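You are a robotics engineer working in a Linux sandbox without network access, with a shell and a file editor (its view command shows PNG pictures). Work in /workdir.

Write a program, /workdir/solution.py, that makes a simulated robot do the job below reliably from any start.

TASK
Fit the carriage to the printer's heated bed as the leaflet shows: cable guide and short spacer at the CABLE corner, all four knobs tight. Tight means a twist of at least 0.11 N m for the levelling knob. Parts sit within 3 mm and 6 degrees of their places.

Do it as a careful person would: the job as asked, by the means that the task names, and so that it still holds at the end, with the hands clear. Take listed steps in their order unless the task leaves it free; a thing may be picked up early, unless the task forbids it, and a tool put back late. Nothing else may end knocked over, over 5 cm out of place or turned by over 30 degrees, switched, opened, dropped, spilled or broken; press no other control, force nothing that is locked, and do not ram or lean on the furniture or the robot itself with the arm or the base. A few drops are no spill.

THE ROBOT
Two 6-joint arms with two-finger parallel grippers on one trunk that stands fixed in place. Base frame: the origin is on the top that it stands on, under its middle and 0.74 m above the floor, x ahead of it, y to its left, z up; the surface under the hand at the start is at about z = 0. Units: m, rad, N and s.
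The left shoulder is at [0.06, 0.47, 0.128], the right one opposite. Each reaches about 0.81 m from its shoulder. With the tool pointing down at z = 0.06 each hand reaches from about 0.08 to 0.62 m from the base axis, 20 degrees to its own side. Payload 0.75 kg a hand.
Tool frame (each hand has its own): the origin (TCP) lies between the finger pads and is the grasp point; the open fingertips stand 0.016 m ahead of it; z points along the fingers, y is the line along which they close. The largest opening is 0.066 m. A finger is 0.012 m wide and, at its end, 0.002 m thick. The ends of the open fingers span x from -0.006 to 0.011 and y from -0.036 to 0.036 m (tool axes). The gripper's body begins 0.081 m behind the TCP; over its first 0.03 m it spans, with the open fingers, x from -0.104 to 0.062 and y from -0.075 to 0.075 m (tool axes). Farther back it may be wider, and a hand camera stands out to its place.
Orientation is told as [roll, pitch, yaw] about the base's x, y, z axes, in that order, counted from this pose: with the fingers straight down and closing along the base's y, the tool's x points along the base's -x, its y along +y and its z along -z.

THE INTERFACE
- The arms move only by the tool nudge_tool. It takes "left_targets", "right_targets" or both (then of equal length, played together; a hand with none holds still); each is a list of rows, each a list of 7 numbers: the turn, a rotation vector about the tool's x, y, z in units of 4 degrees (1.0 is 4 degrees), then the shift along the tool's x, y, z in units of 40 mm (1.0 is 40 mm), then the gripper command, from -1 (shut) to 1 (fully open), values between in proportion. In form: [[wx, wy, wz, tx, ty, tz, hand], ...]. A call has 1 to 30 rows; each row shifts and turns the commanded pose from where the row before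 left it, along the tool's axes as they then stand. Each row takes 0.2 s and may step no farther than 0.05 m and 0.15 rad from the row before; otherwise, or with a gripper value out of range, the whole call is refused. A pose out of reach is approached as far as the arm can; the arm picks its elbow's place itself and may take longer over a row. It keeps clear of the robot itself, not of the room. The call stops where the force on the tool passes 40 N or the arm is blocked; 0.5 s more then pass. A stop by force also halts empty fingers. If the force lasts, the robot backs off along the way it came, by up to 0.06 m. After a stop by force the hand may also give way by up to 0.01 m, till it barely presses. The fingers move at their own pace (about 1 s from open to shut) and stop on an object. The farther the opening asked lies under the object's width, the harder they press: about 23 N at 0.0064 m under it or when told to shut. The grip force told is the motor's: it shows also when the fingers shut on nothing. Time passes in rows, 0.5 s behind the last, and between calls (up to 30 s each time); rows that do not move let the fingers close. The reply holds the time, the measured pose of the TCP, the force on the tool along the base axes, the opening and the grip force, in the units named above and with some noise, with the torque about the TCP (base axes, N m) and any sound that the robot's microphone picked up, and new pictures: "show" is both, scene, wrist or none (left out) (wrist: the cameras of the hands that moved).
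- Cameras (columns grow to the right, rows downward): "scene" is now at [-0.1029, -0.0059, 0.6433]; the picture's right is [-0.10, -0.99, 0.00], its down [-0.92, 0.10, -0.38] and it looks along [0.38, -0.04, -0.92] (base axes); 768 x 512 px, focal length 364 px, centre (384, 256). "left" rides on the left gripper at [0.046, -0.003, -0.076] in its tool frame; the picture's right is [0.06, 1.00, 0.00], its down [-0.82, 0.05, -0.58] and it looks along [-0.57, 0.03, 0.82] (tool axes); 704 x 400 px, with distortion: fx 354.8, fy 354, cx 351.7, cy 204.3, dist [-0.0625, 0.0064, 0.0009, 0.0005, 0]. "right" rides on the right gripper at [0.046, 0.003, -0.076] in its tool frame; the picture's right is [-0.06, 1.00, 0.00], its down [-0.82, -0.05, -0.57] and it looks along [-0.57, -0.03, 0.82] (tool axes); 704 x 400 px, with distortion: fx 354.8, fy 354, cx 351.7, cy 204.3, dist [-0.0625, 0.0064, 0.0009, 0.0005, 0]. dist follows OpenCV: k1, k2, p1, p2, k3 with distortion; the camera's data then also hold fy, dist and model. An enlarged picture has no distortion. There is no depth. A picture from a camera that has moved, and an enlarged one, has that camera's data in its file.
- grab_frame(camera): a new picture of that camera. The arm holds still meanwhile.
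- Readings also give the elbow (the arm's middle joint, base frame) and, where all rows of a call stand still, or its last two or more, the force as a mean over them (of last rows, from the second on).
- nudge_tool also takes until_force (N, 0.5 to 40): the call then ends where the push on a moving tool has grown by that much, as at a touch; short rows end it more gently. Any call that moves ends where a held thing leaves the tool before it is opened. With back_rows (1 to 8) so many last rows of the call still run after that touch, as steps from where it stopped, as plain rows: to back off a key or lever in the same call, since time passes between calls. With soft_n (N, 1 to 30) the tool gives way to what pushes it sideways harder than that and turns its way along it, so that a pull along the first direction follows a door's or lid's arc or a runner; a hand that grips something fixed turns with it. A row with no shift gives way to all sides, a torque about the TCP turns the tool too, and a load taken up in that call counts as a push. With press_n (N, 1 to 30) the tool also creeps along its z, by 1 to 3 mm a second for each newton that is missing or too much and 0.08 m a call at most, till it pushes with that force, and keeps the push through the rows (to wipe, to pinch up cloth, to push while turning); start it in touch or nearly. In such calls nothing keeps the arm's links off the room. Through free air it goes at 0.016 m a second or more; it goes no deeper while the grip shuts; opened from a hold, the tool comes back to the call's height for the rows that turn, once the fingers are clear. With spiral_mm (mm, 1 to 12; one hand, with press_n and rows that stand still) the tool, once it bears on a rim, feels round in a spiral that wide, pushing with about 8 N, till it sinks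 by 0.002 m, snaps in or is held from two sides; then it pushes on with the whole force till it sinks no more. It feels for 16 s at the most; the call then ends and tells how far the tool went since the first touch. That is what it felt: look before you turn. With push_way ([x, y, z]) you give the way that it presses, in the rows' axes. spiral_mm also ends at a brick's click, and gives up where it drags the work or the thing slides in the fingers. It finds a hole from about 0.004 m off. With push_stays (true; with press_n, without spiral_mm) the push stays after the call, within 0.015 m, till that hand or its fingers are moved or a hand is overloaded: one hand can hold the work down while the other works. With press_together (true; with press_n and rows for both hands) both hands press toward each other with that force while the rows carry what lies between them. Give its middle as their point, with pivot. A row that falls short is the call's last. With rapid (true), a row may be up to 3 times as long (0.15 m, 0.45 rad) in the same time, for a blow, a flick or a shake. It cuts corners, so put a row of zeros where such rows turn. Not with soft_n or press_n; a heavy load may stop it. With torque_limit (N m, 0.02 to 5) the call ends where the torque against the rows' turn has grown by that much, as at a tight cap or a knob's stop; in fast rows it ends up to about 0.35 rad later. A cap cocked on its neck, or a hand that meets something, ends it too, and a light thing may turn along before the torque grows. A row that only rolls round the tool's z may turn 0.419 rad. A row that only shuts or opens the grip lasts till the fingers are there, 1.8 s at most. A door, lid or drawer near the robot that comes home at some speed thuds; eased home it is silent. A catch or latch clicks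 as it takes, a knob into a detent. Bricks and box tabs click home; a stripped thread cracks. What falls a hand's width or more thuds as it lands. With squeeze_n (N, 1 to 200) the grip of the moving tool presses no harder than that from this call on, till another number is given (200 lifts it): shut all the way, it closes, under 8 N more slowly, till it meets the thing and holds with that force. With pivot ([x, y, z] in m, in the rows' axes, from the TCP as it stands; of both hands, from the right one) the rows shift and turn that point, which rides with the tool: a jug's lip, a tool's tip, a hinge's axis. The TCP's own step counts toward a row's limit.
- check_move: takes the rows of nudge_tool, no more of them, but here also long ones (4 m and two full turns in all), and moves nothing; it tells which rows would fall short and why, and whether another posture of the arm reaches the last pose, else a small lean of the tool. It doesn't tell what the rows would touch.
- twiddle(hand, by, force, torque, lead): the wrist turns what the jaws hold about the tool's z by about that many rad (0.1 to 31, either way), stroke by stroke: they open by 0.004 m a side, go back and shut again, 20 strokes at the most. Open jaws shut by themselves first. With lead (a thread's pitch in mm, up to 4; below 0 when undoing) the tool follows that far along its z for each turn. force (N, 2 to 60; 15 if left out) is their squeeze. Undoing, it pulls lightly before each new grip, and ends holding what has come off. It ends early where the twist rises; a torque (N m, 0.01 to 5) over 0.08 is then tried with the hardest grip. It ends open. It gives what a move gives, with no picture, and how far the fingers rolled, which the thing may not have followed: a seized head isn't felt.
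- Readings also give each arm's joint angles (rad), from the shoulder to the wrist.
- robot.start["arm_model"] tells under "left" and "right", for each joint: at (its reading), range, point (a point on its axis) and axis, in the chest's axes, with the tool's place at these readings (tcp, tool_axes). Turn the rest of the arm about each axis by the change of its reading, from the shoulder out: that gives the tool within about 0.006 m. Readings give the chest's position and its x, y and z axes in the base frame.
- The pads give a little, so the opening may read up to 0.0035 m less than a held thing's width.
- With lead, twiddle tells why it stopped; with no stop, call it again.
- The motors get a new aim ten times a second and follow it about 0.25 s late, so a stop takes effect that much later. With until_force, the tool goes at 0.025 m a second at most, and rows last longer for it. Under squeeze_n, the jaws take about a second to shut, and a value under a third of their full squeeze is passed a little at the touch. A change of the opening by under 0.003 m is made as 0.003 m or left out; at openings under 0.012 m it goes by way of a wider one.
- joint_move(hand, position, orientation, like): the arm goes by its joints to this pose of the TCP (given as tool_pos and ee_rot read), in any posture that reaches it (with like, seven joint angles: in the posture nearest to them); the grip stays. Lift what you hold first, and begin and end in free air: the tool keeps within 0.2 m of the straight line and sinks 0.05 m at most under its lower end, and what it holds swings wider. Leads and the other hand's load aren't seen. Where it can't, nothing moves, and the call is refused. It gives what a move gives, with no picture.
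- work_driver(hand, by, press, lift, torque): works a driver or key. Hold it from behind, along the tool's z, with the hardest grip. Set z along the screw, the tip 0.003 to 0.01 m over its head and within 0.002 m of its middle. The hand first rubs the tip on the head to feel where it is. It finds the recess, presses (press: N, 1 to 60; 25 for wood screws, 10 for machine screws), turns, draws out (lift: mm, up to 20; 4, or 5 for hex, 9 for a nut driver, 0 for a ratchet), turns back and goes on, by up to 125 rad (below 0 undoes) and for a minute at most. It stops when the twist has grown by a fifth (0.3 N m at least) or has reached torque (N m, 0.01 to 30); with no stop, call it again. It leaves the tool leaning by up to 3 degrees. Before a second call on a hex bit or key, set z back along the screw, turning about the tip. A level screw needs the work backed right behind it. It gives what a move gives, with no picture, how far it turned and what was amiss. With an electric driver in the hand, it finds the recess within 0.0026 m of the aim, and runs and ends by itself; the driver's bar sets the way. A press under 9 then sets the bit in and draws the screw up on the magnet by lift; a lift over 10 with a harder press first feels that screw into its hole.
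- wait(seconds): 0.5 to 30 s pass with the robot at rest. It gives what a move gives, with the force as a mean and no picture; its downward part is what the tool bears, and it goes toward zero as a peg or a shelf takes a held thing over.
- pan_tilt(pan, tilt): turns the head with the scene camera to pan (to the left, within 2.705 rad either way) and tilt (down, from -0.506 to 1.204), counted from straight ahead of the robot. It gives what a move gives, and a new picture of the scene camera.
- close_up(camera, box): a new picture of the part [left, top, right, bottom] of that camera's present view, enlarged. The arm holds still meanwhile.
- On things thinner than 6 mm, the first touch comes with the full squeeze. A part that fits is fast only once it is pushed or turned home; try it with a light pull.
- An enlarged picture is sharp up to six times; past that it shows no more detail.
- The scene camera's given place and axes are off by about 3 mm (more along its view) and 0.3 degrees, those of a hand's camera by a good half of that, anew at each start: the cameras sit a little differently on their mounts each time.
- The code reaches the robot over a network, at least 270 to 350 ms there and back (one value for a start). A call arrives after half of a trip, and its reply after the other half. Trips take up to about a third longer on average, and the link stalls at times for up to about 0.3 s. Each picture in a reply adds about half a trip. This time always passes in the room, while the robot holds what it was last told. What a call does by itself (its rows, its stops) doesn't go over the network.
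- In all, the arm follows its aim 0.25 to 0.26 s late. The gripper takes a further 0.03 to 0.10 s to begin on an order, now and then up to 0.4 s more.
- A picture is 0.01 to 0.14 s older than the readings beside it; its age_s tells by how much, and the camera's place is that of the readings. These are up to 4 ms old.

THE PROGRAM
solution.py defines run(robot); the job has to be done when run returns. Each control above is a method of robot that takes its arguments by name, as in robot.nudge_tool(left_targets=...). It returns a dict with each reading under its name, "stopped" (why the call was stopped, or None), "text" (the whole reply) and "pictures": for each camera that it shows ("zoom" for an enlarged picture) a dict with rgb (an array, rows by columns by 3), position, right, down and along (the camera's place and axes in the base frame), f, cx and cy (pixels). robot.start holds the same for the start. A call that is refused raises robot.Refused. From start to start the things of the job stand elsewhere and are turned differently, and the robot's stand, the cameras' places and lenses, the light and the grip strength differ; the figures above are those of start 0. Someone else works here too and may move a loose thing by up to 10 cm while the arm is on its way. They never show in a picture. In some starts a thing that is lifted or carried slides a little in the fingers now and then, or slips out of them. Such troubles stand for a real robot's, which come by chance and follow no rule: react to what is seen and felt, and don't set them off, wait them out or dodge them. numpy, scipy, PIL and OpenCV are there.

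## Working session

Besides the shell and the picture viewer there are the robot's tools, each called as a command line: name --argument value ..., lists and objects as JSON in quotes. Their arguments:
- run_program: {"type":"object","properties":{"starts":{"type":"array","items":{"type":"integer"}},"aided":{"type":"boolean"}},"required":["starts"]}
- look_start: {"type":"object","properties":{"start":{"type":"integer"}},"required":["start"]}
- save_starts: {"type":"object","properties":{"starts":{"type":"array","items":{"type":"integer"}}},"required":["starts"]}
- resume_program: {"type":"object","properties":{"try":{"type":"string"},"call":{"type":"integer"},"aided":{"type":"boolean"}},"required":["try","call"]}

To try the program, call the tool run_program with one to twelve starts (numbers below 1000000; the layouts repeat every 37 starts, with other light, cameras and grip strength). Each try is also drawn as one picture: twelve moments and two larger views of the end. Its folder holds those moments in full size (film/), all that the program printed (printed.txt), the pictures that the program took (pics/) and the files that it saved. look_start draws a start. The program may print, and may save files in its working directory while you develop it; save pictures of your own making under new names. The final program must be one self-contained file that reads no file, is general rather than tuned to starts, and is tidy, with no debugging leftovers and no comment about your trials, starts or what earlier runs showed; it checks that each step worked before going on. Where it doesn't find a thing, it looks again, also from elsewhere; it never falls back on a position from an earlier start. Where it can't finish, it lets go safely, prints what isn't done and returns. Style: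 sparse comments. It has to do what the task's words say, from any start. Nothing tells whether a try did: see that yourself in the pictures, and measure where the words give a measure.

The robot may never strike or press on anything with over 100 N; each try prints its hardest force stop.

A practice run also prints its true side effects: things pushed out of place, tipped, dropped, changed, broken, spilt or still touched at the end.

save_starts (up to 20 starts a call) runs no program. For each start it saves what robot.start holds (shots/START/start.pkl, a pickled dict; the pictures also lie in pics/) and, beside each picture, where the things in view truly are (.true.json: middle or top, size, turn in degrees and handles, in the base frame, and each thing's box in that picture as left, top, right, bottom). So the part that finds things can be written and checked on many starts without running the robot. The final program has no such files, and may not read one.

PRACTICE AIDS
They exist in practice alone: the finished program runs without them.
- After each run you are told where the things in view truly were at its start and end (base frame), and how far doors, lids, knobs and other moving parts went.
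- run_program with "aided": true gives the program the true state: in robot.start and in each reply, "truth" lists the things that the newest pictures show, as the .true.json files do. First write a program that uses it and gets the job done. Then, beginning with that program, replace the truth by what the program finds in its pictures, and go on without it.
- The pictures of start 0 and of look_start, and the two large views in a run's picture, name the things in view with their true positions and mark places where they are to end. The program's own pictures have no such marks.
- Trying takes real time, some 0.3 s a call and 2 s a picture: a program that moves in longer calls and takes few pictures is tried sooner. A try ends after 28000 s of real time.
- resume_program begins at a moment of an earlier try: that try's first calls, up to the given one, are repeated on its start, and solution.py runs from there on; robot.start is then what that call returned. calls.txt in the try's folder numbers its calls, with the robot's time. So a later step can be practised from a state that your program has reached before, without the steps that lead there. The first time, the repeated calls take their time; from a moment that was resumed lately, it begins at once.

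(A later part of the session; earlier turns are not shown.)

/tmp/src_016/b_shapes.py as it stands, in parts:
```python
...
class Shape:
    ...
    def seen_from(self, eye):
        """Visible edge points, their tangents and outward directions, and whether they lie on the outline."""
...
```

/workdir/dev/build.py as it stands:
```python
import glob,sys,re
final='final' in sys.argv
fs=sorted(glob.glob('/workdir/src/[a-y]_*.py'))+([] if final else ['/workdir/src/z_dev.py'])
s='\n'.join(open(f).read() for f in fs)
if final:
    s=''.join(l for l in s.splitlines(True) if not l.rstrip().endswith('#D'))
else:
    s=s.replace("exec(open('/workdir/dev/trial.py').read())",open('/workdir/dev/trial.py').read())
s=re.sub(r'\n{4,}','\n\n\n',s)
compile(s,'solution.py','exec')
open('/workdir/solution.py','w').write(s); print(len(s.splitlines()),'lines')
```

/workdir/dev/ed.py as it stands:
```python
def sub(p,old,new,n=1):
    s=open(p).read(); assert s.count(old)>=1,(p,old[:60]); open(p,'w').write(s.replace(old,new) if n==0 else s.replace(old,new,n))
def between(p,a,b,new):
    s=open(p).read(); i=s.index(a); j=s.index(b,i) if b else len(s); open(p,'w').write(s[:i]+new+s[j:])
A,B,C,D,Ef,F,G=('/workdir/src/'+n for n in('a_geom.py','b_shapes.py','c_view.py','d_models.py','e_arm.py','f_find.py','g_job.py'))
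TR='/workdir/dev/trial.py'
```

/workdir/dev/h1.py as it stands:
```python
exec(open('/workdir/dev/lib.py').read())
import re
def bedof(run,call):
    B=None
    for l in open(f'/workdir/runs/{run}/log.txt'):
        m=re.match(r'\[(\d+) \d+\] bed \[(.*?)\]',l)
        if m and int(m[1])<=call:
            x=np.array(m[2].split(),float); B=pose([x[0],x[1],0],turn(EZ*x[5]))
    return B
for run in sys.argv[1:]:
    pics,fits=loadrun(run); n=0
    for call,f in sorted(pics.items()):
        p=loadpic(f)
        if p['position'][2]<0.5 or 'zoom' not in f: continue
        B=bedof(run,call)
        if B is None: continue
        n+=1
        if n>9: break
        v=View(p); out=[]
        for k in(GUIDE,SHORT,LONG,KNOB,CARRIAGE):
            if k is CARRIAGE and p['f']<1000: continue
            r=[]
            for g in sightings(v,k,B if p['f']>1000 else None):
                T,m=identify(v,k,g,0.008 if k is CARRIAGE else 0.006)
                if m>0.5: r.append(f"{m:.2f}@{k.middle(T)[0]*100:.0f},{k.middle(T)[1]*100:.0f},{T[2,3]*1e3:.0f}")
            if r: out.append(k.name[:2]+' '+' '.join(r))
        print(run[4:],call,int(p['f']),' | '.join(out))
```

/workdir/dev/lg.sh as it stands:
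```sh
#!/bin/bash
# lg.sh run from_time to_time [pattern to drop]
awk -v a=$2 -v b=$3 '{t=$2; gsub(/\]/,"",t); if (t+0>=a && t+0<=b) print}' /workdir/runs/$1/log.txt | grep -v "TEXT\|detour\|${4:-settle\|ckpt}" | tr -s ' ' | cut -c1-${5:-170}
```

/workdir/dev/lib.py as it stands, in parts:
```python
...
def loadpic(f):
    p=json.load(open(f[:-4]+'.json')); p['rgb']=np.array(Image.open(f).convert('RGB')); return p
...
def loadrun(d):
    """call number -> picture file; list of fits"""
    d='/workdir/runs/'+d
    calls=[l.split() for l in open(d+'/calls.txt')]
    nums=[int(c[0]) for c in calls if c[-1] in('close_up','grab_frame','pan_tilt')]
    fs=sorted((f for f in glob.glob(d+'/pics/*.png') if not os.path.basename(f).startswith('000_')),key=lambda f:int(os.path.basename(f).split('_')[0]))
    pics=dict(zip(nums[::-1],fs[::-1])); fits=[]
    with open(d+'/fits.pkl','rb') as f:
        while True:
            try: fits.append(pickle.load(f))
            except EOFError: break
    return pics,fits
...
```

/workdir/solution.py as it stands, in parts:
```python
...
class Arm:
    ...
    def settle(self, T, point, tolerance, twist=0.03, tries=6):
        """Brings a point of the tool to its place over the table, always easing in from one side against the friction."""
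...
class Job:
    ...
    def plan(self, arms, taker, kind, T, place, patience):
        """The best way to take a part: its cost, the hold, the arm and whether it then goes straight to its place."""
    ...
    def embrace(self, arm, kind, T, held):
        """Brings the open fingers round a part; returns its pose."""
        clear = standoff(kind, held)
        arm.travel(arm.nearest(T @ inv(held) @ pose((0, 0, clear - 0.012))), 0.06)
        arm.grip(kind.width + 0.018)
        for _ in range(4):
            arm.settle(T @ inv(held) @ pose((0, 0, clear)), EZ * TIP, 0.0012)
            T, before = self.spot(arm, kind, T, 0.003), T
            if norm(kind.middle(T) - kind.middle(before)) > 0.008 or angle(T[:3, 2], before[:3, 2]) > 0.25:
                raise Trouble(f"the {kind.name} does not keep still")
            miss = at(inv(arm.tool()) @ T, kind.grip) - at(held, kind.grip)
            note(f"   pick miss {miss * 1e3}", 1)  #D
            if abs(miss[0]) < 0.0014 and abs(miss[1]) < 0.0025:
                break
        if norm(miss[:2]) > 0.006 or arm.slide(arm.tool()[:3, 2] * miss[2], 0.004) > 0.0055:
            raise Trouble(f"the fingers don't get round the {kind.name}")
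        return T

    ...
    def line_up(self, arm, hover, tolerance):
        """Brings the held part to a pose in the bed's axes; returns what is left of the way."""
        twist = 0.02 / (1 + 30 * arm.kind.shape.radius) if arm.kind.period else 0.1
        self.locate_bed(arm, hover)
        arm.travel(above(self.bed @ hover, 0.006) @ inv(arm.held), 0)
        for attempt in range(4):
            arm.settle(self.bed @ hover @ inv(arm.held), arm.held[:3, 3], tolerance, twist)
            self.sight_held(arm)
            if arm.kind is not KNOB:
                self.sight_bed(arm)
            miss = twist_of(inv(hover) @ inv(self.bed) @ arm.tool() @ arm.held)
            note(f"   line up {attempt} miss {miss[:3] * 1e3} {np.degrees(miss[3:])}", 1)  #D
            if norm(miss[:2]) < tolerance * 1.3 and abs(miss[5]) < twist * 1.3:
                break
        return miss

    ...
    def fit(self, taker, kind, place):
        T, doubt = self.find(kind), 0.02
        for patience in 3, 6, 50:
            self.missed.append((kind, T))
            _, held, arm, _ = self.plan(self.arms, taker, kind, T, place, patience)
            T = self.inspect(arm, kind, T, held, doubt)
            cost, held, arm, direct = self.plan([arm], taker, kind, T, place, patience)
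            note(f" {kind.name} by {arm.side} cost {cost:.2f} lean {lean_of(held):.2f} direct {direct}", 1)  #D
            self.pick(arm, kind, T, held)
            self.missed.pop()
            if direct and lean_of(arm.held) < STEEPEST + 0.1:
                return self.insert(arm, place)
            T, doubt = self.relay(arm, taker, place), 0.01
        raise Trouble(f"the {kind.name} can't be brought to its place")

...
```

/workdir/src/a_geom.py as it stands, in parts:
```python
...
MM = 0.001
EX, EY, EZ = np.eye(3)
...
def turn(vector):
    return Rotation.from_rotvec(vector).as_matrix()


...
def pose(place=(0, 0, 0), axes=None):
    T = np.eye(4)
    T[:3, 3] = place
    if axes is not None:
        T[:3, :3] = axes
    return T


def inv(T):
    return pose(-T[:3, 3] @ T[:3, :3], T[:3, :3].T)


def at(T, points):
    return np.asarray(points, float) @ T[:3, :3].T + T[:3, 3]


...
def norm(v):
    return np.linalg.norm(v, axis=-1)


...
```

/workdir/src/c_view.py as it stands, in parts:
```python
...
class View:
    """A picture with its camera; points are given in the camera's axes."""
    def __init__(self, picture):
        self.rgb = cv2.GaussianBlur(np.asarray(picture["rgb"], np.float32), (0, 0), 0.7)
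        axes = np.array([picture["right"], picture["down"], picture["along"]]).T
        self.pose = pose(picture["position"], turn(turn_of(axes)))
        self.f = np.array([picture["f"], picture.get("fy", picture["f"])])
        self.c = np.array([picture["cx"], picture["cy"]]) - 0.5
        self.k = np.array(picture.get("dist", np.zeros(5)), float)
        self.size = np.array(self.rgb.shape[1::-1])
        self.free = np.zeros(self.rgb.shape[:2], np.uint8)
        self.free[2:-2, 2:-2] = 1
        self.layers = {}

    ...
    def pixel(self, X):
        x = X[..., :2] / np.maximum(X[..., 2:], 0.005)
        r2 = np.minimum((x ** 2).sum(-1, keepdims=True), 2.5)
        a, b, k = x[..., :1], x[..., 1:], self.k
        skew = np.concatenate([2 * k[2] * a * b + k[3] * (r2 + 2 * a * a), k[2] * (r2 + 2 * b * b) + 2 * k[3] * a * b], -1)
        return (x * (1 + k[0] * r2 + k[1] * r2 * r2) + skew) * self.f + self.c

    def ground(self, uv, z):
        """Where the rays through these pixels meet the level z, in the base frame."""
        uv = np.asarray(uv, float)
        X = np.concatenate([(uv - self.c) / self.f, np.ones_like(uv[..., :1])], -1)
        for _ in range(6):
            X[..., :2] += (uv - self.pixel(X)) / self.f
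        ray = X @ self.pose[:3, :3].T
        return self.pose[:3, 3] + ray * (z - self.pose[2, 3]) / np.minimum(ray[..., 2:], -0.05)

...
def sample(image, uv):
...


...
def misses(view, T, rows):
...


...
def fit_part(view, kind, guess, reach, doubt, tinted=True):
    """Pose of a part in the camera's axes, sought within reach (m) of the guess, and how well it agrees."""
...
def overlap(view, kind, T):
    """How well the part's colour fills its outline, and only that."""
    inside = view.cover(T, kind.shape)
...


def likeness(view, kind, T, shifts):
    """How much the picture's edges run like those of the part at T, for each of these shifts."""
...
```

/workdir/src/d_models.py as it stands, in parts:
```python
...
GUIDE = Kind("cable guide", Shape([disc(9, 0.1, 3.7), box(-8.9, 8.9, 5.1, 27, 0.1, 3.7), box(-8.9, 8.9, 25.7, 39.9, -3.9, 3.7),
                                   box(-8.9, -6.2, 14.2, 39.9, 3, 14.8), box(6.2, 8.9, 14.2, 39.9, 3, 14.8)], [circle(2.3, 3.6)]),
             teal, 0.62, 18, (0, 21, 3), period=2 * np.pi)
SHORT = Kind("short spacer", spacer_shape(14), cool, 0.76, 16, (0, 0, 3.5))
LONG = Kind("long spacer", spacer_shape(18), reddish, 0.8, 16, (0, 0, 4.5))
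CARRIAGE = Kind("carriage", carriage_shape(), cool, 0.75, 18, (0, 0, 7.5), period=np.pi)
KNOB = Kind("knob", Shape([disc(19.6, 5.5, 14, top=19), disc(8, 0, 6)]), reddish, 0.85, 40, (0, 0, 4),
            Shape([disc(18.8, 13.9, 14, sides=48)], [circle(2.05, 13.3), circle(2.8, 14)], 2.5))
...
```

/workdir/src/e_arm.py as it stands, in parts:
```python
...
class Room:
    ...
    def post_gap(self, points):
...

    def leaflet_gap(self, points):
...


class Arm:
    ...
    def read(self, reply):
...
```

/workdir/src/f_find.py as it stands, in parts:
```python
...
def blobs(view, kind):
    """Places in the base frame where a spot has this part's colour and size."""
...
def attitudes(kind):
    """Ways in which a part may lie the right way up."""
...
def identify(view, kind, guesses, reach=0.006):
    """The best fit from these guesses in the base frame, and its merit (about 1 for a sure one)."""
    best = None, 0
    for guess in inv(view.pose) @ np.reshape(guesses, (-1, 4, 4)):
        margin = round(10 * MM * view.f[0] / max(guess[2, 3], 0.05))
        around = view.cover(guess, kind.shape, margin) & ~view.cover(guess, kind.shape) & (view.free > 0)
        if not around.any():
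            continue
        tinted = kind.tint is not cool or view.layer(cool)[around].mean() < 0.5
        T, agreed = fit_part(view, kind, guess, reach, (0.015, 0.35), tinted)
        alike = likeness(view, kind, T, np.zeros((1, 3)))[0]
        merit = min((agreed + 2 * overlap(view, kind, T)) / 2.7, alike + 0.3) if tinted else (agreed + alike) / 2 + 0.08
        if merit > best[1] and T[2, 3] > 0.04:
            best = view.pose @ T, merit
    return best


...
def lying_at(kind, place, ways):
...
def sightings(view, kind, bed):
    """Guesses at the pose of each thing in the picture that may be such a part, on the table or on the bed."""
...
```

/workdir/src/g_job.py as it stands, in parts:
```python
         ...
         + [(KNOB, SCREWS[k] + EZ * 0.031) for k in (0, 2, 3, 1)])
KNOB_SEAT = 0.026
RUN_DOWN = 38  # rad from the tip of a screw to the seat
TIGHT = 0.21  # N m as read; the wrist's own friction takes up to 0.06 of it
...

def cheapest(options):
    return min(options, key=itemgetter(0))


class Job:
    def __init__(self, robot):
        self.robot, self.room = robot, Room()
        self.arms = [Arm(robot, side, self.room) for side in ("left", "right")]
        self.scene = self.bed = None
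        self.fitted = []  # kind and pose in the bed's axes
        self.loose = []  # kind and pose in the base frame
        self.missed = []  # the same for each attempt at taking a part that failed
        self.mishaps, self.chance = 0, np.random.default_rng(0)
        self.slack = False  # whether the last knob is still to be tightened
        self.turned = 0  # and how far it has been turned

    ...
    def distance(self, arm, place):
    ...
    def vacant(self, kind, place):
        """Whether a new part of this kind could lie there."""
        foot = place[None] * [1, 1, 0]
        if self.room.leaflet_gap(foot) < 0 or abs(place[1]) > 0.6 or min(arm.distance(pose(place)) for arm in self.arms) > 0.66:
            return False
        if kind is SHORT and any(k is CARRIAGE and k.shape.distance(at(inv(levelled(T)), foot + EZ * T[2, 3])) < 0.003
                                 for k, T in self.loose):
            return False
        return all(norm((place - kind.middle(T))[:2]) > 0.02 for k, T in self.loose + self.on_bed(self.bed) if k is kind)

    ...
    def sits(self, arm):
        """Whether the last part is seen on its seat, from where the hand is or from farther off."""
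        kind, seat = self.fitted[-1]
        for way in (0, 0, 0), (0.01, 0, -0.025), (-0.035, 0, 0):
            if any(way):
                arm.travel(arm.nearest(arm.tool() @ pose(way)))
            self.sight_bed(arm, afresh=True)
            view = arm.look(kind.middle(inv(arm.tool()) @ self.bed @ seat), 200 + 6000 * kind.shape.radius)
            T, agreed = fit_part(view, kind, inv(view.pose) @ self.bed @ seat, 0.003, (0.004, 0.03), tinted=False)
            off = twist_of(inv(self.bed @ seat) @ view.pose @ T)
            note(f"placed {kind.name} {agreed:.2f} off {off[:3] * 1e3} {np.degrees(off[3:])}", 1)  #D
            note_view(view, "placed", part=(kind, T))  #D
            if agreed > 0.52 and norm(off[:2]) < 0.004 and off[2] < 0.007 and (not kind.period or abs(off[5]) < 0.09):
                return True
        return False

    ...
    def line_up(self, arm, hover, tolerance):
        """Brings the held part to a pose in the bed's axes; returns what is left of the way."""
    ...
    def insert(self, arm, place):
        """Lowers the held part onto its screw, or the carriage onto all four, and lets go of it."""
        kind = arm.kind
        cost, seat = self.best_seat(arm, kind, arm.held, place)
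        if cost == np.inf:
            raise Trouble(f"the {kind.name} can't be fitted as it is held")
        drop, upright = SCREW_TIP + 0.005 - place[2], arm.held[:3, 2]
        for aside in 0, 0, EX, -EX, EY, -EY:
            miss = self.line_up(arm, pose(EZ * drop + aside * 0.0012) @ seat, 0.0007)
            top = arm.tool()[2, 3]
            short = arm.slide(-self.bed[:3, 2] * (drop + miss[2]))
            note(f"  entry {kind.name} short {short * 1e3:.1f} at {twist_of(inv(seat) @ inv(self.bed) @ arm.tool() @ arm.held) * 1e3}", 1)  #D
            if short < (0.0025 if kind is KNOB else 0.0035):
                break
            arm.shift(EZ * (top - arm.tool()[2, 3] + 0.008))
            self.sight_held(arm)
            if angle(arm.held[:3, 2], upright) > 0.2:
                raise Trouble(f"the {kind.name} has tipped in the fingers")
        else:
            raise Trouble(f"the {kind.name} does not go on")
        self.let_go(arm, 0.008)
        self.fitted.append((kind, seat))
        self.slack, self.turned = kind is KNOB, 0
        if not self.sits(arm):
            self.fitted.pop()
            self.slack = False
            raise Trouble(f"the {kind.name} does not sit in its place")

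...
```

```bash
cd /workdir && cat > /tmp/h2.py <<'EOF'
exec(open('/workdir/dev/lib.py').read())
import re
def parts(view,kind,guesses):
    out=[]
    for guess in inv(view.pose) @ np.reshape(guesses, (-1, 4, 4)):
        T, agreed = fit_part(view, kind, guess, 0.006, (0.015, 0.35), True)
        out.append((agreed,overlap(view,kind,T),likeness(view, kind, T, np.zeros((1, 3)))[0]))
    return out
for run in sorted(os.listdir('/workdir/runs')):
    if not run.startswith(('017','018')): continue
    pics,fits=loadrun(run); n=0; row=[]
    for call,f in sorted(pics.items()):
        p=loadpic(f)
        if p['position'][2]<0.5 or 'zoom' not in f: continue
        n+=1
        if n>4: break
        if p['f']>900: continue
        v=View(p)
        for place in blobs(v,SHORT):
            if place[0]>0.44 or abs(place[1])>0.6: continue
            o=parts(v,SHORT,lying_at(SHORT,place,attitudes(SHORT)))[0]
            row.append(f"({place[0]*100:.0f},{place[1]*100:.0f}) a{o[0]:.2f} o{o[1]:.2f} l{o[2]:.2f} m{min((o[0]+2*o[1])/2.7,o[2]+.3):.2f}")
    print(run.replace('_start',':'),' | '.join(row))
EOF
python3 /tmp/h2.py; sed -n '/^def cool/,/^$/p;/^def overlap/,/^$/p;/^def likeness/,/^def [a-km-z]/p' src/c_view.py
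```

```text
017:10 (34,24) a0.89 o0.83 l0.84 m0.94
017:11 (32,33) a0.95 o0.79 l0.53 m0.83
017:19 
017:2 (19,30) a0.93 o0.60 l0.82 m0.79 | (20,44) a0.13 o0.30 l0.05 m0.27
017:3 (24,36) a0.92 o0.54 l0.82 m0.74 | (24,36) a0.93 o0.54 l0.82 m0.75
017:4 (33,24) a0.88 o0.81 l0.81 m0.92
017:6 (31,31) a0.94 o0.72 l0.86 m0.88
017:7 (23,31) a0.93 o0.80 l0.83 m0.94
017:8 (23,33) a0.85 o0.83 l0.75 m0.93
017:9 
018:0 (23,37) a0.93 o0.79 l0.79 m0.93
018:12 (23,32) a0.93 o0.80 l0.84 m0.94
018:13 (21,36) a0.90 o0.78 l0.83 m0.91
018:15 (26,35) a0.93 o0.78 l0.85 m0.92
018:16 (26,31) a0.91 o0.73 l0.83 m0.88
018:17 (27,32) a0.87 o0.85 l0.64 m0.94
018:3 (24,36) a0.93 o0.54 l0.82 m0.74
018:37 (22,37) a0.95 o0.69 l0.69 m0.86
018:38 (28,37) a0.93 o0.58 l0.87 m0.77
018:4 (33,24) a0.88 o0.80 l0.80 m0.92
018:42 (29,38) a0.93 o0.64 l0.85 m0.82
018:49 (24,32) a0.94 o0.76 l0.86 m0.91
def cool(r, g, b):
    """1 on grey, blue or black things, 0 on wood."""
    return ramp((r - b) / (r + g + b + 60), 0.10, -0.015)

def overlap(view, kind, T):
    """How well the part's colour fills its outline, and only that."""
    inside = view.cover(T, kind.shape)
    near = view.cover(T, kind.shape, round(4 * MM * view.f[0] / T[2, 3])) & (view.free > 0)
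    tint = view.layer(kind.tint)[near]
    return tint[inside[near]].sum() / (np.maximum(tint, inside[near]).sum() + 1)

def likeness(view, kind, T, shifts):
    """How much the picture's edges run like those of the part at T, for each of these shifts."""
    points, _, normal, _ = across(view, T, *kind.face.seen_from(inv(T)[:3, 3])[:3])
    if len(points) < 40:
        return np.zeros(len(shifts))
    uv = view.pixel(at(T, points) + shifts[:, None])
    found = sample(view.layer(slope), uv)
    strength = norm(found) ** 2
    return (sample(view.free, uv) * (2 * (found * normal).sum(-1) ** 2 - strength) / (strength + 0.007 ** 2)).mean(1)
```

```bash
cd /workdir && cat > /tmp/e.py <<'EOF'
exec(open('/workdir/dev/ed.py').read())
sub(F,'''        merit = min((agreed + 2 * overlap(view, kind, T)) / 2.7, alike + 0.3) if tinted else (agreed + alike) / 2 + 0.08
''','''        merit = (agreed + alike) / 2 + 0.08
        if tinted:
            filled = overlap(view, kind, T)
            merit = max(min(merit, filled + 0.35), min((agreed + 2 * filled) / 2.7, alike + 0.3))
''')
sub(G,'''        if self.room.leaflet_gap(foot) < 0 or abs(place[1]) > 0.6 or min(arm.distance(pose(place)) for arm in self.arms) > 0.66:
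            return False
''','''        if self.room.leaflet_gap(foot) < 0 or self.room.post_gap(foot) < 0.02:
            return False
        if abs(place[1]) > 0.6 or min(arm.distance(pose(place)) for arm in self.arms) > 0.66:
            return False
''')
EOF
python3 /tmp/e.py; python3 dev/h1.py 018_start3 018_start38 018_start16 2>&1 | cut -c1-200 | head -24;  sh dev/lg.sh 018_start4 55 135 'settle\|slide\|spacer at\|knob at' 150 | cut -c1-120 | head -24; sh dev/lg.sh 018_start38 55 100 'settle\|slide\|spacer at\|knob at' 150 | cut -c1-120 | head
```

```text
start3 6 1068 lo 0.96@24,25,6 0.97@26,17,4 | kn 1.06@17,21,18 1.05@28,21,19 1.07@7,23,7
start3 7 1068 ca 0.88@23,-29,4
start3 8 1068 lo 0.97@26,17,6 0.96@24,25,5 | kn 1.06@17,21,18 1.05@28,21,19 1.06@7,23,8
start3 9 748 ca 0.85@30,35,8 | sh 0.64@46,71,13 0.89@24,36,6 0.66@53,17,0 | lo 0.99@24,25,6 1.00@21,32,6 0.97@26,17,5 | kn 1.03@7,23,17 1.05@17,21,18 1.04@29,21,9
start3 62 748 ca 0.73@34,10,-2 | sh 0.63@45,71,17 0.89@24,36,6 | lo 0.99@24,25,8 0.97@26,17,4 1.00@21,32,5 | kn 1.03@7,23,15 1.05@17,21,16 1.03@29,21,10
start3 63 1073 ca 0.79@34,10,-2 | lo 0.96@24,25,5 0.97@26,17,9 | kn 1.06@17,21,17 1.05@29,21,12 1.06@7,23,9
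start3 64 748 sh 0.89@24,36,6 | lo 0.98@26,17,8 0.98@24,25,5 0.99@21,32,5 | kn 1.00@-2,22,17 1.04@7,23,15 1.04@17,21,9 1.02@29,21,10
start3 65 748 ca 0.74@34,10,-2 | sh 0.81@2,-4,5 0.87@24,36,6 | lo 0.97@24,25,8 0.98@26,17,8 0.99@21,32,5 | kn 1.03@7,23,15 1.04@17,21,10 1.04@29,21,13 0.64@54,-5,9
start3 66 748 ca 0.77@34,10,-0 | sh 0.79@1,-4,20 | lo 0.78@49,-30,31 0.73@54,-32,5 | kn 0.63@55,-5,6
start38 6 1162 sh 0.78@33,-21,10 | lo 1.00@27,21,7 | kn 0.67@33,28,10
start38 7 1162 ca 0.91@23,-25,10
start38 8 1162 sh 0.79@33,-21,10 | lo 1.02@27,21,8
start38 9 810 ca 0.68@37,37,13 | sh 0.93@27,37,9 | lo 1.02@28,32,5 1.02@26,28,6 1.02@28,21,4 | kn 1.06@6,32,6 1.07@11,22,12 1.06@20,32,15 1.06@33,28,13
start38 38 1162 sh 0.78@33,-21,9 | lo 1.00@27,21,7 | kn 0.60@33,28,9
start38 39 1157 ca 0.90@23,-25,9
start38 40 1162 sh 0.81@33,-21,8 | lo 1.02@27,21,8
start38 41 810 ca 0.66@37,38,-1 | sh 0.93@27,37,9 | lo 1.02@26,28,7 1.02@28,32,4 1.02@28,21,5 | kn 1.07@6,32,10 1.06@11,22,12 1.06@20,32,12 1.06@33,28,13
start38 64 1162 ca 1.00@23,21,6 | sh 0.80@33,-21,9 | lo 1.00@27,21,6 | kn 0.59@33,28,10
start16 6 1190 lo 0.96@27,10,-2 0.98@30,19,5 | kn 1.06@21,14,18 1.04@34,17,12 | ca 0.99@29,-24,6
start16 7 1190 ca 0.97@29,-24,6
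start16 8 1190 lo 0.95@27,10,3 0.99@30,19,5 | kn 1.06@21,14,18 1.06@34,17,18 | ca 0.99@29,-24,6
start16 9 830 ca 0.73@38,26,3 | sh 0.95@26,30,9 | lo 0.99@27,10,6 1.00@30,19,6 1.00@28,22,4 | kn 1.06@6,22,12 1.06@9,14,12 1.05@21,14,17 1.04@34,17,10
start16 282 1190 lo 0.76@35,-10,14 0.80@20,-10,11 | kn 1.05@21,14,17 1.05@34,17,16 | ca 0.99@29,-24,6
start16 283 1190 sh 0.57@20,-10,10 | lo 0.80@36,-10,9 0.79@20,-10,13 | ca 0.97@29,-24,6
[26 55] cal left [0.93 0.95 0.87 0.76 0. ] bias [ 0.04 -0.06 0.09 0.27 -0.86 -2.59] bed [ 2.99 2.87 -4.88] cost 6.8
[27 57] ckpt 0 False call 27
[29 61] spot cable guide 1.04 [371.56 259.05 13.26] tilt 23.6 moved [ 3.42 -5.49 1.91]
[29 61] cable guide by left cost 6.24 lean 0.00 direct True
[35 74] spot cable guide 0.87 [371.8 259.68 13.55] tilt 23.7 moved [0.22 0.62 0.39]
[35 74] pick miss [ 1.25 -0.86 17.59]
[38 79] gripped 0.0174 held [ 4.01 0. 15.13] tilt 0.7
[40 82] sight held 0.86 moved [ 0.3 0.5 -0.36] [-1.37 1.03 -0.77] width 0.0174
[43 89] sight held 0.82 moved [ 0.05 -0.08 -0.05] [-0.42 0.01 0.31] width 0.0174
[44 89] sight bed 1 0 [0.86 0.29 0.94 0.8 0. ] moved [ 4.04 2.15 -0.55] [ 0.06 0.21 -0.31]
[47 95] sight held 0.81 moved [-0.04 -0. 0.09] [-0.12 -0.03 0.09] width 0.0174
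[48 95] sight bed 1 1 [0.87 0.59 0.95 0.65 0. ] moved [ 3.97 2.1 -1.2 ] [-0.2 0.08 -0.41]
[48 95] TROUBLE the left arm does not reach there
[54 108] bed [ 0.32 -0.08 -0. -0. 0. -1.56] [0.97 0.88 0.99 0.8 0. ]
[55 108] carriage at [ 0.27 -0.33 0.02] 0.93
[57 108] rest 1.49 of 12 [-0.03 -0.17 0. ]
[26 56] ckpt 0 False call 26
[28 61] spot cable guide 0.63 [388.39 370.66 12.06] tilt 0.9 moved [ 2.91 -3.81 3.47]
[28 61] cable guide by left cost 3.20 lean 0.00 direct True
[33 72] spot cable guide 0.70 [358.15 377.48 11.85] tilt 4.8 moved [ 0.04 -0.45 -0.99]
[33 72] pick miss [-10.69 -1.94 18.68]
[33 72] TROUBLE the left arm does not reach there
[38 80] bed [ 0.3 0.03 0. -0.01 -0. -1.49] [0.97 0.86 0.99 0.82 0. ]
[39 80] carriage at [ 0.23 -0.25 0.02] 0.78
[41 80] cable guide at [0.37 0.38 0.01] 0.66
[44 88] spot cable guide 0.94 [393.18 368.6 2.74] tilt 18.1 moved [ 9.43 -5.35 -1.29]
```

```bash
cd /workdir && cat > /tmp/h3.py <<'EOF'
exec(open('/workdir/dev/lib.py').read())
pics,fits=loadrun('018_start38'); v=View(loadpic(pics[64])); print(pics[64])
for g in sightings(v,CARRIAGE,None):
  for guess in inv(v.pose)@np.array(g):
    for tinted in (True,False):
        T,a=fit_part(v,CARRIAGE,guess,0.008,(0.015,0.35),tinted)
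        p=CARRIAGE.shape.seen_from(inv(T)[:3,3]); uv=v.pixel(at(T,p[0]))
        print((v.pose@T)[:3,3],tinted,round(a,2),round(overlap(v,CARRIAGE,T),2),likeness(v,CARRIAGE,T,np.zeros((1,3))), sample(v.free,uv).mean())
EOF
python3 /tmp/h3.py; sed -n '/^def across/,$p' src/c_view.py
```

```text
/workdir/runs/018_start38/pics/081_zoom.png
[0.247 0.087 0.013] True 0.3 0.65 [0.062] 1.0
[0.229 0.081 0.038] False 0.32 0.62 [0.067] 1.0
[0.238 0.087 0.016] True 0.24 0.54 [-0.017] 1.0
[0.245 0.085 0.012] False 0.26 0.57 [-0.036] 1.0
def across(view, T, points, tangents, outward):
    """Edge points that lie in the picture, with their pixels, outward normals and pixels per metre."""
    X = at(T, points)
    uv = view.pixel(X)
    along = unit(view.pixel(at(T, points + tangents * 1e-4)) - uv)
    normal = np.c_[along[:, 1], -along[:, 0]]
    scale = ((view.pixel(at(T, points + outward * 1e-4)) - uv) * normal).sum(1) * 1e4
    keep = (X[:, 2] > 0.03) & (norm(X[:, :2]) < 1.45 * X[:, 2]) & ((uv > 0) & (uv < view.size - 1)).all(1)
    keep[keep] = view.free[uv[keep, 1].astype(int), uv[keep, 0].astype(int)] > 0
    return points[keep], uv[keep], (normal * np.where(scale < 0, -1, 1)[:, None])[keep], abs(scale[keep])


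def profiles(view, image, uv, normal, offsets, spread):
    line = uv[:, None] + normal[:, None] * offsets[..., None]
    side = np.c_[-normal[:, 1], normal[:, 0]][:, None] * spread
    return sum(sample(image, line + k * side) for k in (-1, 0, 1)) / 3, sample(view.free, line)


def find_edges(view, T, edges, measure, reach, width, least, ridge=False, innermost=False):
    """Rows of (point, normal, pixel found, weight) for steps down, ridges or, in colour, any steps."""
    points, uv, normal, _ = across(view, T, *edges)
    if not len(points):
        return np.zeros((0, 8))
    step = max(0.5, width / 4)
    half, span = round(width / step), int(reach / step) + 1
    values, free = profiles(view, view.layer(measure), uv, normal, np.arange(-span - half, span + half + 1) * step, 1.5)
    x = np.linspace(-2.2, 2.2, 2 * half + 1)
    kernel = (1 - 2 * x * x) * np.exp(-x * x) if ridge else -x * np.exp(-x * x / 2)
    kernel -= kernel.mean()
    windows = np.lib.stride_tricks.sliding_window_view
    answer = windows(values, len(x), axis=1) @ (kernel / kernel[kernel > 0].sum())
    answer = (norm(answer) if answer.ndim == 3 else answer) * windows(free, len(x), axis=1).min(2)
    peaks = answer[:, 1:-1] * (answer[:, 1:-1] >= answer[:, :-2]) * (answer[:, 1:-1] > answer[:, 2:])
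    if innermost:
        i = (peaks > np.maximum(least, 0.3 * peaks.max(1, keepdims=True))).argmax(1)
    else:
        i = (peaks / (1 + (np.arange(1 - span, span) / span) ** 2)).argmax(1)
    left, top, right = (answer[np.arange(len(i)), i + k] for k in range(3))
    shift = (i + 1 - span + 0.5 * (left - right) / np.minimum(left - 2 * top + right, -1e-9)) * step
    good = (top >= np.maximum(left, right)) & (np.minimum(left, right) > 0) & (top > least)
    return np.c_[points, normal, uv + normal * np.where(good, shift, 0)[:, None], good * np.minimum(top / least / 2, 1)]


def misses(view, T, rows):
    return ((rows[:, 5:7] - view.pixel(at(T, rows[:, :3]))) * rows[:, 3:5]).sum(1)


def agreement(view, T, rows, pixels):
    """The share of the edge points that were found where the pose puts them."""
    return ((abs(misses(view, T, rows)) < pixels) & (rows[:, 7] > 0)).sum() / (len(rows) + 5)


def adjust(view, T, rows, noise, guess, doubt, pivot, loose=0):
    """Robust pose from edge rows, held toward a guess that may be off by doubt (m, rad) about the pivot.

    The last rows, as many as loose, belong to a part with some play in the plane and are shifted by it."""
    stiff = np.diag(1 / np.r_[np.repeat(doubt, 3), PLAY] ** 2)
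    about, play = pose(pivot), np.zeros(3)
    flat = np.stack(np.broadcast_arrays(EX, EY, np.cross(EZ, rows[:, :3])), 2)
    flat[:len(rows) - loose] = 0
    for _ in range(3):
        X = at(T, rows[:, :3])
        uv = view.pixel(X)
        slope = np.stack([((view.pixel(X + e * 1e-5) - uv) * rows[:, 3:5]).sum(1) * 1e5 for e in np.eye(3)], 1)
        J = np.c_[slope, np.cross(X - pivot, slope), np.einsum("ij,ijk->ik", slope @ T[:3, :3], flat)]
        miss = ((rows[:, 5:7] - uv) * rows[:, 3:5]).sum(1)
        weight = rows[:, 7] / (noise * (1 + (miss / noise) ** 2)) ** 2
        off = np.r_[twist_of(inv(about) @ T @ inv(guess) @ about), play]
        change = np.linalg.solve(J.T @ (J * weight[:, None]) + stiff, J.T @ (weight * miss) - stiff @ off)
        T, play = nudged(about, change[:6]) @ inv(about) @ T, play + change[6:]
        rows[:, :3] += flat @ change[6:]
    return T


def fit_part(view, kind, guess, reach, doubt, tinted=True):
    """Pose of a part in the camera's axes, sought within reach (m) of the guess, and how well it agrees."""
    T, pivot = guess, at(guess, kind.face.middle)
    scale = view.f[0] / pivot[2]
    finest = max(3, 0.5 * MM * scale)
    for span in [s for s in reach * scale * 0.62 ** np.arange(8) if s > finest] + [finest, finest]:
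        *edges, outline = kind.face.seen_from(inv(T)[:3, 3])
        rim = [e[outline] for e in edges]
        coarse = span > 1.7 * finest
        if kind.face is not kind.shape:
            rows = find_edges(view, T, rim, colour, span, 2.5, 0.07, innermost=True)
        elif tinted:
            rows = find_edges(view, T, rim, kind.tint, span, max(3, span / 3), 0.2)
        else:
            rows = find_edges(view, T, edges, colour, span, max(3, span / 4), 0.07)
        if not coarse:
            rows[:, 7] *= 0.15 if kind.face is kind.shape else 1
            fine = find_edges(view, T, edges, colour, span, 2.5, 0.05)
            rows = np.vstack([rows, fine])
        T = adjust(view, T, rows, span / 3, guess, doubt, pivot)
    return T, agreement(view, T, fine, finest * 0.5)


def overlap(view, kind, T):
    """How well the part's colour fills its outline, and only that."""
    inside = view.cover(T, kind.shape)
    near = view.cover(T, kind.shape, round(4 * MM * view.f[0] / T[2, 3])) & (view.free > 0)
    tint = view.layer(kind.tint)[near]
    return tint[inside[near]].sum() / (np.maximum(tint, inside[near]).sum() + 1)


def likeness(view, kind, T, shifts):
    """How much the picture's edges run like those of the part at T, for each of these shifts."""
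    points, _, normal, _ = across(view, T, *kind.face.seen_from(inv(T)[:3, 3])[:3])
    if len(points) < 40:
        return np.zeros(len(shifts))
    uv = view.pixel(at(T, points) + shifts[:, None])
    found = sample(view.layer(slope), uv)
    strength = norm(found) ** 2
    return (sample(view.free, uv) * (2 * (found * normal).sum(-1) ** 2 - strength) / (strength + 0.007 ** 2)).mean(1)
```

```bash
cd /workdir && cat > /tmp/h3.py <<'EOF'
exec(open('/workdir/dev/lib.py').read())
pics,fits=loadrun('018_start38'); v=View(loadpic(pics[64]))
B=pose([.3,.03,0],turn(-EZ*1.49))
for g in sightings(v,CARRIAGE,B):
  print(g[0][:3,3], [(T[:3,3],m) for T,m in [identify(v,CARRIAGE,g,0.008)]])
  for guess in inv(v.pose)@np.array(g):
    for tinted in (True,):
        T,a=fit_part(v,CARRIAGE,guess,0.008,(0.015,0.35),tinted)
        print((v.pose@T)[:3,3],tinted,round(a,2),round(overlap(v,CARRIAGE,T),2),likeness(v,CARRIAGE,T,np.zeros((1,3))))
for g in sightings(v,GUIDE,B): print('guide',[(T[:3,3],m) for T,m in [identify(v,GUIDE,g,0.008)]])
EOF
python3 /tmp/h3.py
```

```text
[0.248 0.085 0.008] [(array([0.247, 0.087, 0.013]), np.float64(0.3619813146522454))]
[0.247 0.087 0.013] True 0.3 0.65 [0.062]
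[0.238 0.087 0.016] True 0.24 0.54 [-0.017]
[0.243 0.083 0.022] [(array([0.244, 0.086, 0.022]), np.float64(0.3402700704449209))]
[0.244 0.086 0.022] True 0.29 0.65 [0.04]
[0.242 0.085 0.024] True 0.24 0.55 [-0.049]
guide [(array([0.243, 0.195, 0.006]), np.float64(1.0024933480687297))]
```

```bash
cd /workdir && cat > /tmp/e.py <<'EOF'
exec(open('/workdir/dev/ed.py').read())
sub(D,'cool, 0.76, 16','cool, 0.84, 16')
sub(G,'''KNOB_SEAT = 0.026
''','''LEEWAY = {GUIDE: 0.0035, SHORT: 0.012, LONG: 0.012, CARRIAGE: 0.0035, KNOB: 0.0025}  # how far above its place a part may be let go
KNOB_SEAT = 0.026
''')
sub(G,'''def cheapest(options):''','''def probe(misses):
    """How far off a screw's middle to aim after so many misses."""
    return turn(EZ * 2.4 * misses) @ EX * (0, 0, 1.2, 1.2, 1.2, 1.2, 1.2, 0, 2, 2, 2, 2, 2)[misses % 13] * MM


def cheapest(options):''')
sub(G,'''        self.mishaps, self.chance = 0, np.random.default_rng(0)
''','''        self.misses, self.mishaps, self.chance = 0, 0, np.random.default_rng(0)
''')
sub(G,'''        for aside in 0, 0, EX, -EX, EY, -EY:
            miss = self.line_up(arm, pose(EZ * drop + aside * 0.0012) @ seat, 0.0007)
''','''        for _ in range(6):
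            miss = self.line_up(arm, pose(EZ * drop + probe(self.misses)) @ seat, 0.0007)
''')
sub(G,'''            if short < (0.0025 if kind is KNOB else 0.0035):
                break
''','''            if short < LEEWAY[kind]:
                break
            self.misses += 1
''')
sub(G,'''        self.slack, self.turned = kind is KNOB, 0
''','''        self.slack, self.turned, self.misses = kind is KNOB, 0, 0
''')
sub(G,"norm(off[:2]) < 0.004 and off[2] < 0.007 and","norm(off[:2]) < 0.004 and -0.005 < off[2] < 0.007 and")
EOF
python3 /tmp/e.py; grep -h "placed" runs/01[678]_*/log.txt | awk '{gsub(/[][]/," "); n=NF; k=$4" "$5; print $4, $(n-3)}' | sort | awk '{a[$1]=a[$1]" "$2} END {for (k in a) {n=split(a[k],v," "); mn=99; mx=-99; for(i=1;i<=n;i++){if(v[i]+0<mn)mn=v[i]+0; if(v[i]+0>mx)mx=v[i]+0}; print k,n,mn,mx}}'; grep -h "placed" runs/01[678]_*/log.txt | awk '{gsub(/[][]/," "); if ($(NF-3)+0<-2.5 || $(NF-3)+0>3.5) print}' | tr -s ' ' | head -20; cat src/a_geom.py src/b_shapes.py; sed -n '1,/^def across/p' src/c_view.py
```

```text
carriage 26 -0.9 -0.05
short 29 0.68 4.66
long 81 -1.5 1.7
knob 121 -7.75 4.04
cable 29 -0.56 0.92
 95 185 placed short spacer 0.70 off -1.22 0.21 4.03 -0.48 -0.04 -0.06 
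 91 180 placed short spacer 0.66 off -1.09 0.64 4.42 -0.24 -0.29 -0.09 
 437 869 placed knob 0.71 off 0.66 1.71 4.04 -0.12 0.25 -0.19 
 91 173 placed short spacer 0.64 off -1.24 0.98 4.08 -0.25 -0.05 0.15 
 95 185 placed short spacer 0.64 off -1.28 0.76 4.66 -0.08 -0.42 -0.26 
 556 1117 placed knob 0.66 off -0.04 1.11 -5.63 -0.42 -0.27 0.01 
 702 1304 placed knob 0.68 off -0.23 0.56 -7.75 -0.15 -0.15 -0.14 
"""Fits the cable guide, the spacers, the carriage and the levelling knobs to a printer's heated bed."""
from contextlib import suppress
from itertools import groupby
from operator import itemgetter

import cv2
import numpy as np
from scipy.optimize import least_squares
from scipy.spatial.transform import Rotation

cv2.setNumThreads(1)
MM = 0.001
EX, EY, EZ = np.eye(3)
DOWN = np.diag([-1.0, 1.0, -1.0])


class Trouble(Exception):
    """A step could not be done."""


# ---------------------------------------------------------------- poses

def turn(vector):
    return Rotation.from_rotvec(vector).as_matrix()


def turn_of(matrix):
    return Rotation.from_matrix(matrix).as_rotvec()


def pose(place=(0, 0, 0), axes=None):
    T = np.eye(4)
    T[:3, 3] = place
    if axes is not None:
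        T[:3, :3] = axes
    return T


def inv(T):
    return pose(-T[:3, 3] @ T[:3, :3], T[:3, :3].T)


def at(T, points):
    return np.asarray(points, float) @ T[:3, :3].T + T[:3, 3]


def nudged(T, twist):
    return T @ pose(twist[:3], turn(twist[3:]))


def twist_of(T):
    return np.r_[T[:3, 3], turn_of(T[:3, :3])]


def norm(v):
    return np.linalg.norm(v, axis=-1)


def unit(v):
    return v / (norm(v)[..., None] + 1e-12)


def angle(a, b):
    return np.arctan2(norm(np.cross(a, b)), np.dot(a, b))


def swing(a, b):
    """The smallest turn that takes direction a to direction b."""
    return turn(unit(np.cross(a, b)) * angle(a, b))


def heading(T):
    return np.arctan2(T[1, 0], T[0, 0])


def tilt(T):
    return angle(T[:3, 2], EZ)


def levelled(T, about=(0, 0, 0)):
    R = swing(T[:3, 2], EZ) @ T[:3, :3]
    return pose(at(T, about) - R @ about, R)


def above(T, height):
    return pose(EZ * height) @ T


def wrap(a, period=2 * np.pi):
    return (a + period / 2) % period - period / 2


# ---------------------------------------------------------------- shapes (given in mm, origin under the bore)

def slab(outline, z0, z1):
    return [np.c_[outline, np.full(len(outline), z)] for z in (z0, z1)]


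def box(x0, x1, y0, y1, z0, z1):
    return slab([[x0, y0], [x1, y0], [x1, y1], [x0, y1]], z0, z1)


def disc(radius, z0, z1, x=0, y=0, top=None, sides=36):
    a = np.linspace(0, 2 * np.pi, sides, endpoint=False)
    ring = np.c_[np.cos(a), np.sin(a), 0 * a]
    return [ring * radius + [x, y, z0], ring * (top or radius) + [x, y, z1]]


def circle(radius, z, x=0, y=0):
    return disc(radius, z, z, x, y, sides=20)[0]


class Shape:
    """A union of convex solids, each between a low and a high outline, with points along its edges and further rims."""

    def __init__(self, solids, rims=(), step=1.5):
        edges, planes, self.first, self.corners = [], [], [], []

        def edge(a, b, n1, n2, smooth=False):
            count = max(1, round(norm(b - a) / MM / step))
            edges.extend(np.r_[a + (b - a) * (k + 0.5) / count, unit(b - a), n1, n2, smooth] for k in range(count))

        for low, high in solids:
            low, high = low * MM, high * MM
            normals = unit(np.cross(np.roll(low, -1, 0) - low, high - low) / MM ** 2)
            self.first.append(len(planes))
            self.corners.append(np.vstack([low, high]))
            planes += [np.r_[n, n @ p] for n, p in zip([*normals, EZ, -EZ], [*low, high[0], low[0]])]
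            for i, n in enumerate(normals):
                j = (i + 1) % len(low)
                edge(high[i], high[j], n, EZ)
                edge(low[i], low[j], n, -EZ)
                edge(low[i], high[i], n, normals[i - 1], len(low) > 8)
        self.planes, edges = np.array(planes), np.array(edges)
        p, n1, n2 = edges[:, :3], edges[:, 6:9], edges[:, 9:12]
        edges = list(edges[np.minimum(self.distance(p + (0.5 * n1 - 0.15 * n2) * MM), self.distance(p + (0.5 * n2 - 0.15 * n1) * MM)) > 0])
        for rim in rims:
            for a, b in zip(rim * MM, np.roll(rim, -1, 0) * MM):
                edge(a, b, 2 * EZ, 2 * EZ)
        self.edges = np.array(edges)
        self.hull = np.vstack(self.corners)
        self.middle = (self.hull.min(0) + self.hull.max(0)) / 2
        self.radius = norm(self.hull - self.middle).max()

    def distance(self, points):
        return np.maximum.reduceat(points @ self.planes[:, :3].T - self.planes[:, 3], self.first, 1).min(1)

    def seen_from(self, eye):
        """Visible edge points, their tangents and outward directions, and whether they lie on the outline."""
        p, t, n1, n2, smooth = np.split(self.edges, [3, 6, 9, 12], 1)
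        f1, f2 = ((eye - p) * n1).sum(1) > 0, ((eye - p) * n2).sum(1) > 0
        keep = (f1 != f2) | (f1 & f2 & (smooth[:, 0] == 0))
        p, t, out = p[keep], t[keep], (n1 + n2)[keep]
        slope = (p + 0.28 * MM * out - eye) @ self.planes[:, :3].T + 1e-12
        reach = (self.planes[:, 3] - self.planes[:, :3] @ eye) / slope
        enter = np.maximum.reduceat(np.where(slope < 0, reach, -np.inf), self.first, 1)
        hit = enter < np.minimum.reduceat(np.where(slope > 0, reach, np.inf), self.first, 1)
        shown = ~(hit & (enter < 1)).any(1)
        return p[shown], t[shown], unit(out[shown]), ~hit.any(1)[shown]


# ---------------------------------------------------------------- pictures

class View:
    """A picture with its camera; points are given in the camera's axes."""

    def __init__(self, picture):
        self.rgb = cv2.GaussianBlur(np.asarray(picture["rgb"], np.float32), (0, 0), 0.7)
        axes = np.array([picture["right"], picture["down"], picture["along"]]).T
        self.pose = pose(picture["position"], turn(turn_of(axes)))
        self.f = np.array([picture["f"], picture.get("fy", picture["f"])])
        self.c = np.array([picture["cx"], picture["cy"]]) - 0.5
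        self.k = np.array(picture.get("dist", np.zeros(5)), float)
        self.size = np.array(self.rgb.shape[1::-1])
        self.free = np.zeros(self.rgb.shape[:2], np.uint8)
        self.free[2:-2, 2:-2] = 1
        self.layers = {}

    def layer(self, measure):
        if measure not in self.layers:
            self.layers[measure] = np.asarray(measure(*cv2.split(self.rgb)), np.float32)
        return self.layers[measure]

    def pixel(self, X):
        x = X[..., :2] / np.maximum(X[..., 2:], 0.005)
        r2 = np.minimum((x ** 2).sum(-1, keepdims=True), 2.5)
        a, b, k = x[..., :1], x[..., 1:], self.k
        skew = np.concatenate([2 * k[2] * a * b + k[3] * (r2 + 2 * a * a), k[2] * (r2 + 2 * b * b) + 2 * k[3] * a * b], -1)
        return (x * (1 + k[0] * r2 + k[1] * r2 * r2) + skew) * self.f + self.c

    def ground(self, uv, z):
        """Where the rays through these pixels meet the level z, in the base frame."""
        uv = np.asarray(uv, float)
        X = np.concatenate([(uv - self.c) / self.f, np.ones_like(uv[..., :1])], -1)
        for _ in range(6):
            X[..., :2] += (uv - self.pixel(X)) / self.f
        ray = X @ self.pose[:3, :3].T
        return self.pose[:3, 3] + ray * (z - self.pose[2, 3]) / np.minimum(ray[..., 2:], -0.05)

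    def cover(self, T, shape, margin=0):
        """The pixels that a shape at T takes up."""
        mask = np.zeros_like(self.free)
        for corners in shape.corners:
            uv = np.clip(self.pixel(at(T, corners)), -2e4, 2e4)
            cv2.fillConvexPoly(mask, cv2.convexHull(np.round(uv).astype(np.int32)), 1)
        return cv2.dilate(mask, np.ones((2 * margin + 1,) * 2, np.uint8)) > 0

    def hide(self, T, shape, margin=7):
        self.free = self.free & ~self.cover(T, shape, margin)


def sample(image, uv):
    flat = uv.reshape(len(uv), -1, 2).astype(np.float32)
    found = cv2.remap(image, flat[..., 0], flat[..., 1], cv2.INTER_LINEAR, borderMode=cv2.BORDER_REPLICATE)
    return found.reshape(uv.shape[:-1] + image.shape[2:])


def ramp(value, low, high):
    return np.clip((value - low) / (high - low), 0, 1)


def light(r, g, b):
    return np.log((r + g + b) / 3 + 15)


def slope(r, g, b):
    image = cv2.GaussianBlur(light(r, g, b), (0, 0), 1.2)
    return np.dstack([cv2.Sobel(image, cv2.CV_32F, 1, 0), cv2.Sobel(image, cv2.CV_32F, 0, 1)]) / 8


def colour(r, g, b):
    return np.dstack([r, g, b]) / 100


def cool(r, g, b):
    """1 on grey, blue or black things, 0 on wood."""
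    return ramp((r - b) / (r + g + b + 60), 0.10, -0.015)


def steel(r, g, b):
    return cool(r, g, b) * ramp(b / np.median(b), 0.6, 0.9)


def teal(r, g, b):
    return ramp((g - r) / (r + g + 25), 0.06, 0.19)


def reddish(r, g, b):
    return ramp((r - g) / (r + g + 25), 0.12, 0.30)


# ---------------------------------------------------------------- fitting shapes to pictures

PLAY = [0.0005, 0.0005, 0.003]  # of the carriage on its screws, in x, y and yaw


def across(view, T, points, tangents, outward):
```

```bash
cd /workdir && sed -i 's/^DROPS = .*/DROPS = set()/' dev/trial.py && cat > dev/lint.py <<'EOF'
import ast,builtins,sys,re,collections
src=open('/workdir/solution.py').read(); tree=ast.parse(src)
loads=collections.Counter(); stores=set()
for n in ast.walk(tree):
    if isinstance(n,ast.Name): (loads.update([n.id]) if isinstance(n.ctx,ast.Load) else stores.add(n.id))
    elif isinstance(n,ast.Attribute) and isinstance(n.ctx,ast.Load): loads.update(['.'+n.attr])
    elif isinstance(n,ast.arg): stores.add(n.arg)
    elif isinstance(n,(ast.FunctionDef,ast.ClassDef)): stores.add(n.name)
    elif isinstance(n,ast.alias): stores.add((n.asname or n.name).split('.')[0])
    elif isinstance(n,ast.ExceptHandler) and n.name: stores.add(n.name)
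print('undefined',[k for k in loads if k[0]!='.' and k not in stores and not hasattr(builtins,k)])
print('unused',[k for k in stores if not loads[k] and not loads['.'+k] and k!='_' and not k.startswith('__')])
print('attrs never read',{n.attr for n in ast.walk(tree) if isinstance(n,ast.Attribute) and isinstance(n.ctx,ast.Store) and not loads['.'+n.attr]})
for f in ast.walk(tree):
    if isinstance(f,ast.FunctionDef):
        l={n.id for n in ast.walk(f) if isinstance(n,ast.Name) and isinstance(n.ctx,ast.Load)}
        s={n.id for n in ast.walk(f) if isinstance(n,ast.Name) and isinstance(n.ctx,ast.Store)}|{a.arg for a in f.args.args}
        u=s-l-{'_','self','r','g','b'}
        if u: print(' ',f.name,'unused locals',u)
print('lines',src.count('\n'),'longest',max(map(len,src.splitlines())),'over 130:',sum(len(l)>130 for l in src.splitlines()))
EOF
python3 dev/build.py final && python3 dev/lint.py
```

```text
1598 lines
undefined []
unused []
attrs never read set()
  line_up unused locals {'attempt'}
  fit unused locals {'cost'}
lines 1598 longest 142 over 130: 11
```

```bash
cd /workdir && cat > /tmp/e.py <<'EOF'
exec(open('/workdir/dev/ed.py').read())
sub(G,"        for attempt in range(4):\n            arm.settle(self.bed @ hover","        for _ in range(4):\n            arm.settle(self.bed @ hover")
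sub(G,'line up {attempt} miss','line up {_} miss')
sub(G,"            cost, held, arm, direct = self.plan([arm]","            _, held, arm, direct = self.plan([arm]")
sub(G,'by {arm.side} cost {cost:.2f} lean','by {arm.side} cost {_:.2f} lean')
EOF
python3 /tmp/e.py; python3 dev/build.py final && python3 dev/lint.py; awk 'length>130 {print FILENAME": "FNR": "$0}' solution.py | cut -c1-170; python3 dev/build.py; mkdir -p ckpt_018 && mv ckpt/* ckpt_018/; rm -rf ckpt_017 runs/015_*
```

```text
1598 lines
undefined []
unused []
attrs never read set()
lines 1598 longest 142 over 130: 11
solution.py: 136:         edges = list(edges[np.minimum(self.distance(p + (0.5 * n1 - 0.15 * n2) * MM), self.distance(p + (0.5 * n2 - 0.15 * n1) * MM)) > 0])
solution.py: 395:     solids, rims = [box(-35.9, 35.9, -51.8, 51.8, 0, 4), box(-8.8, 8.8, -21.4, 21.4, 2, 19.5)], [box(-9.1, 9.1, -21.8, 21.8, 4, 4)[0]]
solution.py: 490:             stripes, ring = find_stripes(view, T), find_edges(view, T, RING, light, span, max(3, 2.2 * MM * scale), 0.15, ridge=True)
solution.py: 495:     return T, np.array([agreement(view, T, part, finest * 0.5) for part in np.split(rows, np.cumsum([len(s) for s in sets[:-1]]))])
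solution.py: 633:         self.refine(pose(reply[self.side + "_tool_pos"], Rotation.from_euler("xyz", reply[self.side + "_ee_rot"]).as_matrix() @ DOWN))
solution.py: 979: LEEWAY = {GUIDE: 0.0035, SHORT: 0.012, LONG: 0.012, CARRIAGE: 0.0035, KNOB: 0.0025}  # how far above its place a part may be let go
solution.py: 1259:                     found, merit = max((found, merit), identify(view, kind, guesses, 0.012 if kind is CARRIAGE else 0.006), key=itemgetter(1))
solution.py: 1313:             return cheapest((self.strain(arm, T @ inv(held), kind.width + 0.018, self.loose) + 6 - 10 * abs(held[2, 2]), held, arm)
solution.py: 1385:         things = [(FITTINGS, np.eye(4))] + [(k.shape, T) for k, T in self.fitted + [(k, inv(self.bed) @ T) for k, T in self.loose]]
solution.py: 1387:         spots += [spot for spot in at(inv(self.bed), TABLE_RELAYS) if abs(spot).max() > 0.14 and bare(self.scene, at(self.bed, spot))]
solution.py: 1598:     print("Not done: " + ", ".join(job.undone()) + "." if job.undone() else "The carriage is fitted and all four knobs are tight.")
1758 lines
```

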